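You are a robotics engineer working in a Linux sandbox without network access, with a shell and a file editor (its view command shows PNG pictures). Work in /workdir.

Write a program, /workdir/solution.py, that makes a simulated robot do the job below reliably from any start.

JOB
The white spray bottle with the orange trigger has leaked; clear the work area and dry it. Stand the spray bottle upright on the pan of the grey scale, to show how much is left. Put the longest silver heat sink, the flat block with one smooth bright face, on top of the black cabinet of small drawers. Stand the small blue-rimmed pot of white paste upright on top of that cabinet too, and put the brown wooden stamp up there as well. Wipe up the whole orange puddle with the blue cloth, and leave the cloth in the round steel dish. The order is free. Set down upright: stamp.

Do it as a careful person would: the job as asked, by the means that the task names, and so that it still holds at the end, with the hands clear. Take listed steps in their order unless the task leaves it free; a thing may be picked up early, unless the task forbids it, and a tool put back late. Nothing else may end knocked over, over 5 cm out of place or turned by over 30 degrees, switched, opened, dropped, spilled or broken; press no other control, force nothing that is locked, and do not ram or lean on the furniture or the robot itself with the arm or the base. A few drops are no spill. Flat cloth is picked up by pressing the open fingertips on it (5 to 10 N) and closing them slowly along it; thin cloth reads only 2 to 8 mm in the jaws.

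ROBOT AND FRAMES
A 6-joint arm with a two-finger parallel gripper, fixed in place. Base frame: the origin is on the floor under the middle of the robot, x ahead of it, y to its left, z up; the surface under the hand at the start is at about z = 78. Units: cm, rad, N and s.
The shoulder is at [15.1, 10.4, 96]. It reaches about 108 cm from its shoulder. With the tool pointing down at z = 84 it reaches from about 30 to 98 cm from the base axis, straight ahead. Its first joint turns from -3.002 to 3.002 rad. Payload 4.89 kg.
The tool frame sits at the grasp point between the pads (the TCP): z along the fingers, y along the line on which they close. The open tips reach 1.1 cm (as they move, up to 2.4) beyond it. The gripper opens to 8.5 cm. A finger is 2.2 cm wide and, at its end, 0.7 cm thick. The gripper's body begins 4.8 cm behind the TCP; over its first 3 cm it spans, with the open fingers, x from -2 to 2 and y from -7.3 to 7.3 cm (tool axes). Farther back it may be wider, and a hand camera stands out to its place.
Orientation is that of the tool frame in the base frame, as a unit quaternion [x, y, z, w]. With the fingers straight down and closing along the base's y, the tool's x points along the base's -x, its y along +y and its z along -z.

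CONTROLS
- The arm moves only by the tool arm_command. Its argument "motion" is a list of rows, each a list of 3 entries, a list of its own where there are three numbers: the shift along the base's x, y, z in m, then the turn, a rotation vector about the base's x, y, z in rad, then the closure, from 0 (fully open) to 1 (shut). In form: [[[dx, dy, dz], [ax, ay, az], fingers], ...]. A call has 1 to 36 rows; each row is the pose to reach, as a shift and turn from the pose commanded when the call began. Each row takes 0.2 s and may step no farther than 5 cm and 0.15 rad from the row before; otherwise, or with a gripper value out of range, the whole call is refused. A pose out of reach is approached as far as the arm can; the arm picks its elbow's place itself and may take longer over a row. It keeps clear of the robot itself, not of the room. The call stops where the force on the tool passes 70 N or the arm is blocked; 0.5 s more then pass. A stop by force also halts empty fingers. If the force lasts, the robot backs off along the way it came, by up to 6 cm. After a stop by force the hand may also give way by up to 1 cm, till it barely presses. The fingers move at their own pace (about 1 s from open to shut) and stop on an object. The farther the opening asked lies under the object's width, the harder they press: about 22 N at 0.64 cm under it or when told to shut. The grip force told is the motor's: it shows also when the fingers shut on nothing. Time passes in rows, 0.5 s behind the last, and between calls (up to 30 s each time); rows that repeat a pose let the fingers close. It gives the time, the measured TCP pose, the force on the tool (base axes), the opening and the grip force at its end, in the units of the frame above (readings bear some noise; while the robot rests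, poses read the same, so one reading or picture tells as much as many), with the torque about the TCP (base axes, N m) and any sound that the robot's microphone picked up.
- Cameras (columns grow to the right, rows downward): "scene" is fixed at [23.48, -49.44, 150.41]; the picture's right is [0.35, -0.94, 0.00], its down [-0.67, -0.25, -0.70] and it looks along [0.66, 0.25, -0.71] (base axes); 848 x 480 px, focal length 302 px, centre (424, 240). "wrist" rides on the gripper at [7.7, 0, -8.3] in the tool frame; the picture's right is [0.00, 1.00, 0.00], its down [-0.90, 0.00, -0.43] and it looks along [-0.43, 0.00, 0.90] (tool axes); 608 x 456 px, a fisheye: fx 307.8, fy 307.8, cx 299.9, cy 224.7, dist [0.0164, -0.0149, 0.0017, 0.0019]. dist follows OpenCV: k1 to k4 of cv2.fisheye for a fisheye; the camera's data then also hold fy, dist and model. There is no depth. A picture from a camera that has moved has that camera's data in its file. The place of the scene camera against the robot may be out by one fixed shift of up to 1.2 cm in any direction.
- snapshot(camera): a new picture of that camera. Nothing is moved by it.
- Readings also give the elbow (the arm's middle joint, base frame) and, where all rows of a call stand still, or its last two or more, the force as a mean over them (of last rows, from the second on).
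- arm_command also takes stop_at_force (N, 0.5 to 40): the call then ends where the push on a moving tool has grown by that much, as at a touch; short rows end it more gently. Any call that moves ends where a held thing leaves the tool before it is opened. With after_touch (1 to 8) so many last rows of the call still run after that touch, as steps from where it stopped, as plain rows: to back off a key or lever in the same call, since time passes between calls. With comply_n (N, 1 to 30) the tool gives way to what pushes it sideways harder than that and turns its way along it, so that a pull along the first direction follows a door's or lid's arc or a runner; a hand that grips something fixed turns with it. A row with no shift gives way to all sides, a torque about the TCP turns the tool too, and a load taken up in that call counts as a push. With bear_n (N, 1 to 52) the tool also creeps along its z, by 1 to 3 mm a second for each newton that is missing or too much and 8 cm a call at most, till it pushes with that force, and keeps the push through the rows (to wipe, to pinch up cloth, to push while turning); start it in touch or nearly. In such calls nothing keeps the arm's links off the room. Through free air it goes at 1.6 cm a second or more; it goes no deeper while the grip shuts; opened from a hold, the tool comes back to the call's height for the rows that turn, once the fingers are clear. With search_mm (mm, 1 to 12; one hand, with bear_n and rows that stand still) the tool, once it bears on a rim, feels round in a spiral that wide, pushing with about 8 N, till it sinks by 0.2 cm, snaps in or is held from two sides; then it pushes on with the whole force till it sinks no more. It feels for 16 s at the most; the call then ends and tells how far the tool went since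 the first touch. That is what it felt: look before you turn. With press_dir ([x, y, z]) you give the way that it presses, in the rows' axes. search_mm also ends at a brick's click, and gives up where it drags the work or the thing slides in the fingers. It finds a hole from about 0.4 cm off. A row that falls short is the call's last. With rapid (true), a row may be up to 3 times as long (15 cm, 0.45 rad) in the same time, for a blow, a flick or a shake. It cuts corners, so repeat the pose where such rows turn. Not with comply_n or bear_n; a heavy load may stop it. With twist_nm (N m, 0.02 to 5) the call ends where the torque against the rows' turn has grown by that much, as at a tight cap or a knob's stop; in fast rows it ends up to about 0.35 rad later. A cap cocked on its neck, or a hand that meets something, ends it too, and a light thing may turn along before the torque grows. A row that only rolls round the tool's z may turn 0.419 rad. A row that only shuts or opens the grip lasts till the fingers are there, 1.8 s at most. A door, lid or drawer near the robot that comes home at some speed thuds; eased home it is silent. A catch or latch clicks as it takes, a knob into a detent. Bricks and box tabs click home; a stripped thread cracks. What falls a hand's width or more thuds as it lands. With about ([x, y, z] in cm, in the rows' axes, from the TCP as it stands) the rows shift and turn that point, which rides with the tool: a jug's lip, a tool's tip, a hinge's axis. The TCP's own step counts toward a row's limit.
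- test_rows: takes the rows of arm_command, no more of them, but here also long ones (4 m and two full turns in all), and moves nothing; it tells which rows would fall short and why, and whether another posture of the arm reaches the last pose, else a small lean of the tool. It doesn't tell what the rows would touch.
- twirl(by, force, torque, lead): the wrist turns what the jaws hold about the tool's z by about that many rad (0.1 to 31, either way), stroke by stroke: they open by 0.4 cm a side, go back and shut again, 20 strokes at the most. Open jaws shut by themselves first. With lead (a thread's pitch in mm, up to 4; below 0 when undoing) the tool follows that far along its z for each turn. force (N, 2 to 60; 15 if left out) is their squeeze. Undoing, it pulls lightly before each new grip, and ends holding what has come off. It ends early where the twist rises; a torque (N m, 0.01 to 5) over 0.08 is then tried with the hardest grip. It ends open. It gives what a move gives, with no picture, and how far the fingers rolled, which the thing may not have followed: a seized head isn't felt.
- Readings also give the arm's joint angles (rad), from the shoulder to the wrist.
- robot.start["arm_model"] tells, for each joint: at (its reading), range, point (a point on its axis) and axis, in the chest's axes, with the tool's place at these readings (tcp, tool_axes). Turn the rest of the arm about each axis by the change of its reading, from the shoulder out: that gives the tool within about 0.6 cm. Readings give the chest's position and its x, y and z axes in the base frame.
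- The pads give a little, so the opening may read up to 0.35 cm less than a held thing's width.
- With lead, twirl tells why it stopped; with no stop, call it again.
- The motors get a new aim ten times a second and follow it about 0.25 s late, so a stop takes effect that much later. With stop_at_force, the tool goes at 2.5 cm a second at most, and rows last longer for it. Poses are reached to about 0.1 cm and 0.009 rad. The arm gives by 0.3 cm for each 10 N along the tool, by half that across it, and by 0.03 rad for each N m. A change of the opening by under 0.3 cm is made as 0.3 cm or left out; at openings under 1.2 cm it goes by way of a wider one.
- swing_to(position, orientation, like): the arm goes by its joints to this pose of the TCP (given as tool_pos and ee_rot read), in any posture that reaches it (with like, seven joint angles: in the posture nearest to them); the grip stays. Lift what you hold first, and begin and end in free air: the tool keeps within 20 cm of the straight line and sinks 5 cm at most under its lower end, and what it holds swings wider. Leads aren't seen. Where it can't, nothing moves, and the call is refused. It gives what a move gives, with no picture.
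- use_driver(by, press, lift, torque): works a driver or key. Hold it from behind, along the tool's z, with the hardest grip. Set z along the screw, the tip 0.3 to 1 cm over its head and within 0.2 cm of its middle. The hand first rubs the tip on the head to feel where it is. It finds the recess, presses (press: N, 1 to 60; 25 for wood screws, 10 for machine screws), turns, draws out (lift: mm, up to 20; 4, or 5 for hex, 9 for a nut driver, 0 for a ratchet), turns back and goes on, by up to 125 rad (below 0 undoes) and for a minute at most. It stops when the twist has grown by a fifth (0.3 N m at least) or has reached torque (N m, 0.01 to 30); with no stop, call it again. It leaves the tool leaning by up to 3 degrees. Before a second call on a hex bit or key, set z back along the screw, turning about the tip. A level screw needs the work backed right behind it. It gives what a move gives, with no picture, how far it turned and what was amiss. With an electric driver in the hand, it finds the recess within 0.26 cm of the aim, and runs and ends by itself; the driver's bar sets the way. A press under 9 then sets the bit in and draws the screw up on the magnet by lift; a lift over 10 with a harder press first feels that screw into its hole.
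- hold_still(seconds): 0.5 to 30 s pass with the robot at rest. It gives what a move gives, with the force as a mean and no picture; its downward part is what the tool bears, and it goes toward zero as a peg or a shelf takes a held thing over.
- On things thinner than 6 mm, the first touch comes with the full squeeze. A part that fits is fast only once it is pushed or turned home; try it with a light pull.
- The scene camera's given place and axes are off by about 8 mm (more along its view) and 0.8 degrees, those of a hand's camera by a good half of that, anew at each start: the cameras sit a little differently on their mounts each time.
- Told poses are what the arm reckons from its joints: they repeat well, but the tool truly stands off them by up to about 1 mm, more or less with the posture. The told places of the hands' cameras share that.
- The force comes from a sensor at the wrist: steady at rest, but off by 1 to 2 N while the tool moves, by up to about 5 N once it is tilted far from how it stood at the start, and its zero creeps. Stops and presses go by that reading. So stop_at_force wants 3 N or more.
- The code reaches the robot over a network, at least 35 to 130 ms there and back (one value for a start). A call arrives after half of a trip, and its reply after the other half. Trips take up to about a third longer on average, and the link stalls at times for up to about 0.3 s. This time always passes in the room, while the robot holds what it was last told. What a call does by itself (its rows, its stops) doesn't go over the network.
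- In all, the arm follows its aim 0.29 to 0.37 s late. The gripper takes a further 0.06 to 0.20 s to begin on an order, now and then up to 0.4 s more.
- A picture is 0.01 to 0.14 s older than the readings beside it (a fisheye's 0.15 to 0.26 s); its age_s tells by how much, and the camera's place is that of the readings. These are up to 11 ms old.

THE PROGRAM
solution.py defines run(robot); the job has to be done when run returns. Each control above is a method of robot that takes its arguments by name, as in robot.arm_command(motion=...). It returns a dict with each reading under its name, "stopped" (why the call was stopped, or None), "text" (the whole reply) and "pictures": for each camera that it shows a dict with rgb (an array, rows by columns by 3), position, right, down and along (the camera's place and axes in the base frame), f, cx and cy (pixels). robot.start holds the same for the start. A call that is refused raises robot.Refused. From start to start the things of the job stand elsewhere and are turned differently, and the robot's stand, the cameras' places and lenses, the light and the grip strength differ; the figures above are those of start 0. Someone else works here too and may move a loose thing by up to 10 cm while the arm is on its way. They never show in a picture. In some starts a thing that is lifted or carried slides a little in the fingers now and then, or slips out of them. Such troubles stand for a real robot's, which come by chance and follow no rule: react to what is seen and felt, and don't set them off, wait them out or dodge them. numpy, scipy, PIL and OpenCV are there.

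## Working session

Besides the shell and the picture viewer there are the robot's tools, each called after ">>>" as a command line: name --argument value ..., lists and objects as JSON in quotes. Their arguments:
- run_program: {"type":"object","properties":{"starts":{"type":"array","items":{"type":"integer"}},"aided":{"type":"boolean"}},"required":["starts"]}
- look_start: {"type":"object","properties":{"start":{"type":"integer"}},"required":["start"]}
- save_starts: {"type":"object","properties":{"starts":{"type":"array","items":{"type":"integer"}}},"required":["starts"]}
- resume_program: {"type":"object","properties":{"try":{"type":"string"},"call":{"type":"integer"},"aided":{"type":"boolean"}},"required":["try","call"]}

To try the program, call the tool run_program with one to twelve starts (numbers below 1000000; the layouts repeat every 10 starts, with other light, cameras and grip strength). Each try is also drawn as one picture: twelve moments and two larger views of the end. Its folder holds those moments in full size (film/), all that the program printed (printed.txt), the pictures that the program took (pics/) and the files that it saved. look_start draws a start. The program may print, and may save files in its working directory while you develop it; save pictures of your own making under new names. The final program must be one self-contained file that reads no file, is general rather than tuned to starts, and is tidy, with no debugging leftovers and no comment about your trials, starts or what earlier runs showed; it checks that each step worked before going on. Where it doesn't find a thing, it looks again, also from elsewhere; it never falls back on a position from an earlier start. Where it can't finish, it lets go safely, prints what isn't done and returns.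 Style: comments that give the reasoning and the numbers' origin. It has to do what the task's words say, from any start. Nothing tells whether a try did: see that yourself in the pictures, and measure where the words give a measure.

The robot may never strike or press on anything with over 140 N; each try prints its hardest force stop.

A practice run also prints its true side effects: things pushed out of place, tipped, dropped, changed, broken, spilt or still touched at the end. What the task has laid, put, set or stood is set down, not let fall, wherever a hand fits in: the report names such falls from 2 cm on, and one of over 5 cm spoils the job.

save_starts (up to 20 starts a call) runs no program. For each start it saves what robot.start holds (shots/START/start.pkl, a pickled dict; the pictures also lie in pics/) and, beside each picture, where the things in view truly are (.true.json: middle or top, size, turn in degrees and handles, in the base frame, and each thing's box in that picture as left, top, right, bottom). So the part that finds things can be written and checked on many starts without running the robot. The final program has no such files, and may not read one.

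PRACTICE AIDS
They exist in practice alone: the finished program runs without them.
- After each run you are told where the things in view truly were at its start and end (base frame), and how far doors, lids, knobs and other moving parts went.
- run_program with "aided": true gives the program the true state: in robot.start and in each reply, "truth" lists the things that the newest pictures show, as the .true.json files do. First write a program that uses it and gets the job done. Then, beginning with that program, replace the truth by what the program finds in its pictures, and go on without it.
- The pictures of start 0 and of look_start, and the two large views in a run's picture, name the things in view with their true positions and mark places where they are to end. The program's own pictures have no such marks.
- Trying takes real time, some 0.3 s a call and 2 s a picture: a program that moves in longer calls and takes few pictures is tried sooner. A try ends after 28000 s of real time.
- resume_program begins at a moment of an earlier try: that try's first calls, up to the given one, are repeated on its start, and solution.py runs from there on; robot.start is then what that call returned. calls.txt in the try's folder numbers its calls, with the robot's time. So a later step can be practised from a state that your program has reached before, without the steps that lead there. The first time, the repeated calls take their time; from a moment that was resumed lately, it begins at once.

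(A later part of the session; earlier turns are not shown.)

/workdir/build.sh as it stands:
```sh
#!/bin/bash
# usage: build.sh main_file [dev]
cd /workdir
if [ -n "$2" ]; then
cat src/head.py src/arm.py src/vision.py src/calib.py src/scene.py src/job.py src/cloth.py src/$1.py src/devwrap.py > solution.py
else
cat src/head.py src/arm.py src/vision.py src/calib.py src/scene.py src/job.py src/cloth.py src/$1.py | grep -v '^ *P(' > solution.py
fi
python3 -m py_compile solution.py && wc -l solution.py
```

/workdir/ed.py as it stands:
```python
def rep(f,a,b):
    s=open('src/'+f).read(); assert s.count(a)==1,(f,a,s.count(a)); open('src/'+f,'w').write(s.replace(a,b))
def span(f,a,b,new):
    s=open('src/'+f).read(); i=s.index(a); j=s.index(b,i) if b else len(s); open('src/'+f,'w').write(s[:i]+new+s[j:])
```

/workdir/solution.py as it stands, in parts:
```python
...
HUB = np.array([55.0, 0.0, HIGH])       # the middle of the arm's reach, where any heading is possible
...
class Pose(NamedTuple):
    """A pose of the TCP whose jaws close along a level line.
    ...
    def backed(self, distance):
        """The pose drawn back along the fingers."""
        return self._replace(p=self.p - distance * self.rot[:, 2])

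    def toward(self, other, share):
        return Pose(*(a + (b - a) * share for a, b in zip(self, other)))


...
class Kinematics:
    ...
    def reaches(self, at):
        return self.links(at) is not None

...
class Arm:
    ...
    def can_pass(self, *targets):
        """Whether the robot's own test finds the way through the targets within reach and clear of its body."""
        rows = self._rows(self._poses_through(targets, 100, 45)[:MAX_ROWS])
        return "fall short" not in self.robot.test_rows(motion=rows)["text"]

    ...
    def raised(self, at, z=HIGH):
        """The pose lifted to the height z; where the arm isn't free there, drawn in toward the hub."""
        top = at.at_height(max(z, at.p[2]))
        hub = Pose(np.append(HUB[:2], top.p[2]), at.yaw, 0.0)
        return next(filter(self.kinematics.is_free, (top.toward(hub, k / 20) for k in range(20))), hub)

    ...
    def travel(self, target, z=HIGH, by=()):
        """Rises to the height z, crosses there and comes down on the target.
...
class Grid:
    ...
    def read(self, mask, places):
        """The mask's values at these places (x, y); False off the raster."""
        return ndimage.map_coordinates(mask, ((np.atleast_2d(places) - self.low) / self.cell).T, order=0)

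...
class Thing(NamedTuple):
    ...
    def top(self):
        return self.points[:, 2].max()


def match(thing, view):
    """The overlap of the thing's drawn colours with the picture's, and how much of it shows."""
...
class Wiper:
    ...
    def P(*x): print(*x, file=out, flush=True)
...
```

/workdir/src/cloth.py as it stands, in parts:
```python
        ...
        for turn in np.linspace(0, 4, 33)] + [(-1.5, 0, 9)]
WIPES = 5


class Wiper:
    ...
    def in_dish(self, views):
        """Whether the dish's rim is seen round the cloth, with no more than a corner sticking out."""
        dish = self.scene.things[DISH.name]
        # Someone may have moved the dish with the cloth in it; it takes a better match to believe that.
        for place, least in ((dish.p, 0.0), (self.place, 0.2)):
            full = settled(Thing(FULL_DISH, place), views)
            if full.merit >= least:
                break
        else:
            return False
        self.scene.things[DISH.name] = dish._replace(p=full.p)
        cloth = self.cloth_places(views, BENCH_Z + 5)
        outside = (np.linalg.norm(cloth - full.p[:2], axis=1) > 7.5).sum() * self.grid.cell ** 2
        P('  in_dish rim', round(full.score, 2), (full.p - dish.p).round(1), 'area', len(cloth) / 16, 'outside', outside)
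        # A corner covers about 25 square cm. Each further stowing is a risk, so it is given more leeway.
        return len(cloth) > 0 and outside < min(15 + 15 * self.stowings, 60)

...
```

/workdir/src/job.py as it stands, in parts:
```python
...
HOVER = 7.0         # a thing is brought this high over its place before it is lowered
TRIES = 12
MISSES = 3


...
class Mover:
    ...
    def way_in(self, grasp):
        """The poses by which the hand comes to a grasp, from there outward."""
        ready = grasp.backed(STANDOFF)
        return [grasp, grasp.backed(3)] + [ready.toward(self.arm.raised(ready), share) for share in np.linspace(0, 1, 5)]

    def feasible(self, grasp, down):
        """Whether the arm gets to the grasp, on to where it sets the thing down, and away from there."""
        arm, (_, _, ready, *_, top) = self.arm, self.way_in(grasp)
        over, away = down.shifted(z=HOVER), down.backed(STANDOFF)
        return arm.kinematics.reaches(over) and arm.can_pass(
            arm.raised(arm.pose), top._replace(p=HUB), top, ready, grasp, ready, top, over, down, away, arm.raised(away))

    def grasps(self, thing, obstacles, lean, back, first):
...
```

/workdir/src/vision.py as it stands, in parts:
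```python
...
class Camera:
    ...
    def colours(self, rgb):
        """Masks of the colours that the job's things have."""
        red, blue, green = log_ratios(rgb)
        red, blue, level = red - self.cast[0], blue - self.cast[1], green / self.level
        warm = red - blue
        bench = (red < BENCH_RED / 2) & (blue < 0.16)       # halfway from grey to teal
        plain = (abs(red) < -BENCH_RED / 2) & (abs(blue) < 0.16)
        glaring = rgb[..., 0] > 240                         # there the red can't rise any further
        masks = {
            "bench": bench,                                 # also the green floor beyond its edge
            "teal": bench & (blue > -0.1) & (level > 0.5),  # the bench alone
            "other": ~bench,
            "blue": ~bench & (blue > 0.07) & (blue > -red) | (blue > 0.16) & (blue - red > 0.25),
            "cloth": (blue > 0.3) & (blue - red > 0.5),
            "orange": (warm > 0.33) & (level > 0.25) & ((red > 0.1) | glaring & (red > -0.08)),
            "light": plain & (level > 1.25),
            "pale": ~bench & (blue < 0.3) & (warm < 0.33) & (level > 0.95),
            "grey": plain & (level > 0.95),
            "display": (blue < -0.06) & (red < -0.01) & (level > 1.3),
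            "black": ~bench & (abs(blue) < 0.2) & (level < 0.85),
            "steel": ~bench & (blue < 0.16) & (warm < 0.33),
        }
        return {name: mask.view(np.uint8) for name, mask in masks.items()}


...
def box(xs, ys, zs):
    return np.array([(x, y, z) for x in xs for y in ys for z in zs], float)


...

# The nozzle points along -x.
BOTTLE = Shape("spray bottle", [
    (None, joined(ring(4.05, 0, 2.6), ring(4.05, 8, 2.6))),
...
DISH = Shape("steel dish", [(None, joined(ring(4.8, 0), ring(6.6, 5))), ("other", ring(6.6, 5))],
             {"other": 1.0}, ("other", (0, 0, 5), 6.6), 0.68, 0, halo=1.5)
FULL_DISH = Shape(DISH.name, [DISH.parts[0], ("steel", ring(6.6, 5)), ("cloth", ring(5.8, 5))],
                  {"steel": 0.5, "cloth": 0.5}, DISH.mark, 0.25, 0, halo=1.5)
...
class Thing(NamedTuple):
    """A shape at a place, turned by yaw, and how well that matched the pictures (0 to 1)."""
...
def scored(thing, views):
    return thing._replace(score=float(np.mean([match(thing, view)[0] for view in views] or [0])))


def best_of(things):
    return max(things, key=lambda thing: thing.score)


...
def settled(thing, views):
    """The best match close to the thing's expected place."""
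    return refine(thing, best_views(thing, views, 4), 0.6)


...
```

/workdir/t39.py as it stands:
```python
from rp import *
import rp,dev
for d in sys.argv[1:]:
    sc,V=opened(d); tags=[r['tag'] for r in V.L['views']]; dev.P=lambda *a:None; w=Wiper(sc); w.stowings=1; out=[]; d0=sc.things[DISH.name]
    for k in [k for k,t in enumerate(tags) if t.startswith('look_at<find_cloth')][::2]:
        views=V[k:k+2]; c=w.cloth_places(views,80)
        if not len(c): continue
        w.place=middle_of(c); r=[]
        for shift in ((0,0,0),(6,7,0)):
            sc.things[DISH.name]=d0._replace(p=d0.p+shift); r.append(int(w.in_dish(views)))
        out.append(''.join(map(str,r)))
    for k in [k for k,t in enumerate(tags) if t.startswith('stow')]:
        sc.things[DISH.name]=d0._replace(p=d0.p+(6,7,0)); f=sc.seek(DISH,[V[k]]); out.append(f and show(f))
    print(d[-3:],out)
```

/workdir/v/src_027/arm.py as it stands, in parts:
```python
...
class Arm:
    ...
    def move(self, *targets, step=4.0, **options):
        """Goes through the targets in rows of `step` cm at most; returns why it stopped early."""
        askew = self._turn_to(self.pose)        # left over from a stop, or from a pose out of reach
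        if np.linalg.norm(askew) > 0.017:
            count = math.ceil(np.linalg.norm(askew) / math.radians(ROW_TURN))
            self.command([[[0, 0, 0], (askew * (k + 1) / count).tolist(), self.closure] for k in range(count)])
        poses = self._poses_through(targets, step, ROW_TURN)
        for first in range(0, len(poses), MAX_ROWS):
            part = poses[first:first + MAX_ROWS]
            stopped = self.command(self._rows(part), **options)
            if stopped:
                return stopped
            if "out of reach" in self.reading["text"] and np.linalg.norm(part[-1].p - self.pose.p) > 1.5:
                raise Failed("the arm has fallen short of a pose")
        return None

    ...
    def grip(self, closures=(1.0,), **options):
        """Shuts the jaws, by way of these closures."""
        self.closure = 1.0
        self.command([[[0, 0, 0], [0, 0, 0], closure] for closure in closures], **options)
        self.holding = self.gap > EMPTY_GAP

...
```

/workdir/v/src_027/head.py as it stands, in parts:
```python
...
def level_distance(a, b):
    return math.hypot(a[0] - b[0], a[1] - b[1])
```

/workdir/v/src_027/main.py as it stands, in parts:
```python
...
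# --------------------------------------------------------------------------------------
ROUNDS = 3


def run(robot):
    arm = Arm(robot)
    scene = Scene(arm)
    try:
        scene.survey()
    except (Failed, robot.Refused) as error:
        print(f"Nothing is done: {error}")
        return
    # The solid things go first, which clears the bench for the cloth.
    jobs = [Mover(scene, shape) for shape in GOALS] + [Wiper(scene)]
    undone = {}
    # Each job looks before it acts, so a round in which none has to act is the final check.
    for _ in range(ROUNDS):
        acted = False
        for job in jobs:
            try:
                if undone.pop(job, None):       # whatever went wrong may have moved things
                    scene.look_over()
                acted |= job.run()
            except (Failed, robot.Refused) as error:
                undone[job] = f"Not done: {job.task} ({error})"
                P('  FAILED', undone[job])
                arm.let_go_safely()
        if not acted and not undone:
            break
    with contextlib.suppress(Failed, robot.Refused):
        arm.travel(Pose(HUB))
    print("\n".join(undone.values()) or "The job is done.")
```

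```bash
cd /workdir && python3 - <<'E'
from ed import *
span('cloth.py','''        # Someone may have moved the dish with''','        self.scene.things[DISH.name] = dish._replace(p=full.p)','''        starts = self.place + box(range(-4, 5), range(-4, 5), (0,))      # the rim is only about 1 cm wide
        full = settled(best_of(scored(Thing(FULL_DISH, start), views) for start in starts), views)
        # Someone may have moved the dish with the cloth in it; it takes a better match to believe that.
        if full.merit < (0.0 if level_distance(full.p, dish.p) < 2 else 0.18):
            return False
''')
E
python3 t39.py $(cd runs; ls -d 027_start* 024_start* 023_start11*) 2>&1 | cut -c1-70
```

```text
110 ['00', '00', '11', '11', 'DISH [41.0, -34.0, 78.0] y0 s0.93']
111 ['00', '00', '11', '11', 'DISH [39.7, -41.6, 78.0] y0 s0.84']
112 ['00', '00', '11', '11', 'DISH [31.5, -38.6, 78.0] y0 s0.94']
113 ['00', '00', '11', '11', 'DISH [42.4, -46.5, 78.0] y0 s0.88']
114 ['00', '00', '11', '11', 'DISH [45.1, -33.2, 78.0] y0 s0.93']
115 ['00', '00', '11', '11', 'DISH [47.9, -43.9, 78.0] y0 s0.94']
116 ['00', '00', '11', '11', 'DISH [42.3, -41.8, 78.0] y0 s0.88']
117 ['00', '00', '11', '11', 'DISH [33.6, -41.7, 78.0] y0 s0.89']
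118 ['00', '00', '11', '11', 'DISH [37.7, -38.7, 78.0] y0 s0.86']
119 ['00', '00', '11', '11', 'DISH [45.8, -42.9, 78.0] y0 s0.87']
122 ['00', '00', '11', '11', 'DISH [31.6, -38.5, 78.0] y0 s0.93']
123 ['00', '00', '11', '11', 'DISH [42.6, -46.4, 78.0] y0 s0.88']
124 ['00', '00', '11', '11', 'DISH [45.2, -33.3, 78.0] y0 s0.91']
125 ['00', '00', '11', '11', 'DISH [47.9, -44.0, 78.0] y0 s0.93']
126 ['00', '00', '11', '11', 'DISH [42.2, -41.7, 78.0] y0 s0.88']
127 ['00', '00', '11', '11', 'DISH [33.5, -41.9, 78.0] y0 s0.89']
128 ['00', '00', '11', '11', 'DISH [37.8, -38.6, 78.0] y0 s0.86']
129 ['00', '00', '11', '11', 'DISH [45.8, -43.0, 78.0] y0 s0.86']
130 ['00', '00', '11', '11', 'DISH [40.9, -34.0, 78.0] y0 s0.91']
131 ['00', '00', '11', '11', 'DISH [39.5, -41.6, 78.0] y0 s0.84']
132 ['00', '00', '11', '11', '11', '11', 'DISH [31.5, -38.5, 78.0] y0 
133 ['00', '00', '11', '11', '11', '11', 'DISH [38.3, -45.3, 78.0] y0 
134 ['00', '00', '11', '11', '11', '11', 'DISH [45.1, -33.6, 78.0] y0 
135 ['00', '00', '11', '11', '11', '11', 'DISH [48.0, -44.0, 78.0] y0 
136 ['00', '00', '11', '11', '11', 'DISH [42.2, -41.9, 78.0] y0 s0.88'
137 ['00', '00', '11', '11', '11', '11', 'DISH [33.8, -41.7, 78.0] y0 
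138 ['00', '00', '11', '11', '11', 'DISH [38.0, -38.7, 78.0] y0 s0.86'
139 ['00', '00', '11', '11', '00', '00', '11', '00', 'DISH [45.8, -42.
140 ['00', '00', '11', '11', '11', 'DISH [41.0, -34.0, 78.0] y0 s0.92'
141 ['00', '00', '11', '11', '11', '11', 'DISH [39.6, -41.5, 78.0] y0 
```

```bash
cd /workdir && python3 - <<'E'
from ed import *
rep('job.py','''        return [grasp, grasp.backed(3)] + [ready.toward(self.arm.raised(ready), share) for share in np.linspace(0, 1, 5)]
''','''        top = self.arm.raised(ready)
        return [grasp, grasp.backed(3)] + [ready.toward(top, share) for share in np.linspace(0, 1, 5)]
''')
rep('job.py','''        return arm.kinematics.reaches(over) and arm.can_pass(
            arm.raised(arm.pose), top._replace(p=HUB), top, ready, grasp, ready, top, over, down, away, arm.raised(away))
''','''        fetch = [arm.raised(arm.pose), top._replace(p=HUB), top, ready, grasp, ready, top]
        return arm.kinematics.reaches(over) and arm.can_pass(*fetch, over, down, away, arm.raised(away))
''')
rep('main.py','''    with contextlib.suppress(Failed, robot.Refused):
        arm.travel(Pose(HUB))
''','''    with contextlib.suppress(Failed, robot.Refused):
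        arm.travel(Pose(HUB))       # there the hand is clear of everything
''')
E
./build.sh main && awk 'length>120 {print FILENAME": "FNR}' solution.py; python3 -m pyflakes solution.py 2>&1 | head; grep -n -i "start [0-9]\|trial\|debug\|P(\|open(\|pickle\|truth" solution.py; grep -n -B2 -A2 "^def bench_texture" solution.py; python3 - <<'E'
import re
s=open('/workdir/solution.py').read()
print([s[:m.start()].count('\n') for m in re.finditer(r'\n\n\n\n',s)])
names=set(re.findall(r'def (\w+)',s))|set(re.findall(r'^([A-Z_]+) =',s,re.M))
print([n for n in names if len(re.findall(r'\b'+n+r'\b',s))<2])
print([ (i+1,l) for i,l in enumerate(s.split('\n')) if re.match(r'(def |class |# ----)',l) and s.split('\n')[i-1].strip()=='' and s.split('\n')[i-2].strip()!=''])
E
sed -n '/def in_dish/,/def pinch/p' solution.py
```

```text
1562 solution.py
python3.13: No module named pyflakes
47:def wrap(degrees):
95:        return Pose(*(a + (b - a) * share for a, b in zip(self, other)))
147:        if abs(plain + wrap(roll - plain)) > self.roll_limit - 4:
212:        yaw = wound + wrap(math.degrees(math.atan2(-tool_y[0], tool_y[1])) - wound)
217:    def gap(self):
290:    def set_gap(self, gap):
296:    def grip(self, closures=(1.0,), **options):
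312:        self.set_gap(FULL_GAP)
411:        return [cv2.remap(image, pixels, None, cv2.INTER_LINEAR) for image in images]
450:        x, y = np.meshgrid(*(np.arange(a, b, cell) for a, b in zip(self.low, outline.max(0))), indexing="ij")
609:    def top(self):
627:    parts = list(zip(shape.parts, np.split(((pixels - low) * 16).round().astype(np.int32), ends[:-1])))
650:    rank = [-s ** 3 / np.linalg.norm(thing.p - view.place) for s, view in zip(shows, views)]
672:            trial = scored(thing._replace(p=thing.world((along * step, across * step, 0)),
674:            if trial.score > thing.score:
675:                thing = trial
745:    return np.clip(mottle, -0.04, 0.04) * bare, bare
756:    for (a, (mottle_a, bare_a)), (b, (mottle_b, bare_b)) in itertools.combinations(zip(views, textures), 2):
832:            at = Pose(p, 0.0, float(np.clip(ahead - 25, -15, 12)))
944:        self.things.pop(shape.name, None)
1000:        inner = np.clip(index, 0, np.array(self.distance.shape) - 1)
1070:class Grip(NamedTuple):
1094:    BOTTLE: Grip((-0.6, 0, 21.2), 2.4, 180, (0, 12, -12)),
1095:    POT: Grip((0, 0, 1.7), 6.3, 15, LEANS),
1096:    STAMP: Grip((0, 0, 5.5), 2.4, 15, LEANS),
1097:    SINK: Grip((0, 0, 1.4), 5.8, 180, LEANS),
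1098:    BOTTLE_LEFT: Grip((-3.5, 0, 2.6), 8.0, 360, (-30,), 91),
1099:    BOTTLE_RIGHT: Grip((-3.5, 0, 2.6), 8.0, 360, (-30,), 91),
1100:    STAMP_FLAT: Grip((2.5, 0, 1.3), 2.4, 360, (28, -40), 90),
1101:    STAMP_ON_EDGE: Grip((2.5, 0, 1.4), 2.4, 360, (40, -52), 106),
1102:    POT_ON_SIDE: Grip((0.4, 0, 3.2), 6.3, 360, (28, -45), 90),
1103:    POT_UPSIDE_DOWN: Grip((0, 0, 1.7), 6.3, 45, (28, -45), 90),
1104:    SINK_ON_SIDE: Grip((0, 0, 3.8), 2.8, 180, (28, -40), 90),
1105:    SINK_ON_END: Grip((0.2, 0, 7.5), 5.8, 360, (28, -45), 90),
1106:    SINK_UPSIDE_DOWN: Grip((0, 0, 1.4), 5.8, 180, (28, -40), 90),
1152:                thing, fell = step(thing, Obstacles(scene, thing)), False
1154:                self.arm.set_gap(FULL_GAP)
1235:    def bring_up(self, thing, obstacles):
1261:                        total += np.interp(wrap(thing.yaw + yaw - grasp.yaw), headings, later)
1278:                arm.set_gap(grip.opening if tight else FULL_GAP)        # wide open, the jaws hide the least
1285:            turn = wrap(2 * (seen.yaw - thing.yaw)) / 2 if seen else 0
1289:        arm.set_gap(grip.opening)
1292:        arm.grip()
1294:            arm.set_gap(grip.opening)
1315:        arm.set_gap(FULL_GAP)
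1383:                arm.set_gap(FULL_GAP)
1386:            self.tamp()
1439:        arm.set_gap(gap)
1443:        arm.grip([arm.closure] * 3 + np.linspace(arm.closure, 1, 11)[1:].tolist() + [1.0] * 3, bear_n=8)
1455:        arm.set_gap(FULL_GAP)
1484:                   for r, a in zip(radii, angles)), step=1.6, bear_n=8)
1505:        arm.set_gap(6.0)
1507:        arm.set_gap(FULL_GAP)
1511:    def tamp(self):
1515:        arm.set_gap(gap)
1522:        arm.set_gap(FULL_GAP)
1552:                if undone.pop(job, None):       # whatever went wrong may have moved things
731-
732-
733:def bench_texture(view, grid):
734-    """The bare bench's mottle as seen from above, freed of light and shade; 0 elsewhere."""
735-    bare = cv2.morphologyEx(view.colour["bench"], cv2.MORPH_CLOSE, np.ones((5, 5), np.uint8))
[]
[]
[]
    def in_dish(self, views):
        """Whether the dish's rim is seen round the cloth, with no more than a corner sticking out."""
        dish = self.scene.things[DISH.name]
        starts = self.place + box(range(-4, 5), range(-4, 5), (0,))      # the rim is only about 1 cm wide
        full = settled(best_of(scored(Thing(FULL_DISH, start), views) for start in starts), views)
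        # Someone may have moved the dish with the cloth in it; it takes a better match to believe that.
        if full.merit < (0.0 if level_distance(full.p, dish.p) < 2 else 0.18):
            return False
        self.scene.things[DISH.name] = dish._replace(p=full.p)
        cloth = self.cloth_places(views, BENCH_Z + 5)
        outside = (np.linalg.norm(cloth - full.p[:2], axis=1) > 7.5).sum() * self.grid.cell ** 2
        # A corner covers about 25 square cm. Each further stowing is a risk, so it is given more leeway.
        return len(cloth) > 0 and outside < min(15 + 15 * self.stowings, 60)

    def pinch(self, cloth):
```

```bash
cd /workdir && python3 - <<'E'
from ed import *
rep('vision.py','''# The nozzle points along -x.
''','''# The sizes are the things' measured ones. Each lowest match is about three quarters of a clear one.
# The bottle's nozzle points along -x.
''')
rep('vision.py','''"""Masks of the colours that the job's things have."""''','''"""Masks of the colours that the job's things have; the limits lie between their materials' ratios."""''')
rep('arm.py','''        """Goes through the targets in rows of `step` cm at most; returns why it stopped early."""
''','''        """Goes through the targets in rows of `step` cm at most; returns why it stopped early.

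        A stop takes effect 0.3 s late, so moves that feel their way take short steps. Their
        stop_at_force is 4 N or more, because the moving force sensor errs by 2 N.
        """
''')
rep('cloth.py','''        arm.grip([arm.closure] * 3 +''','''        # Cloth is pinched under 5 to 10 N. Three rows build that up, and the jaws take 2 s to shut.
        arm.grip([arm.closure] * 3 +''')
rep('job.py','''TRIES = 12
MISSES = 3
''','''TRIES = 12          # bringing a fallen thing up may take three of them
MISSES = 3          # touching the wrong thing more often would push it out of place
''')
rep('cloth.py','WIPES = 5\n','WIPES = 5           # one should do; the others are for what it leaves\n')
rep('main.py','ROUNDS = 3\n','ROUNDS = 3      # one to do the job, one to check and mend it, and one to check again\n')
E
./build.sh main && awk 'length>120 {print FILENAME": "FNR}' solution.py; grep -c "^ *P(" solution.py; rm -rf v/src_028; cp -r src v/src_028; cp solution.py v/solution_028.py
```

```text
1568 solution.py
0
```

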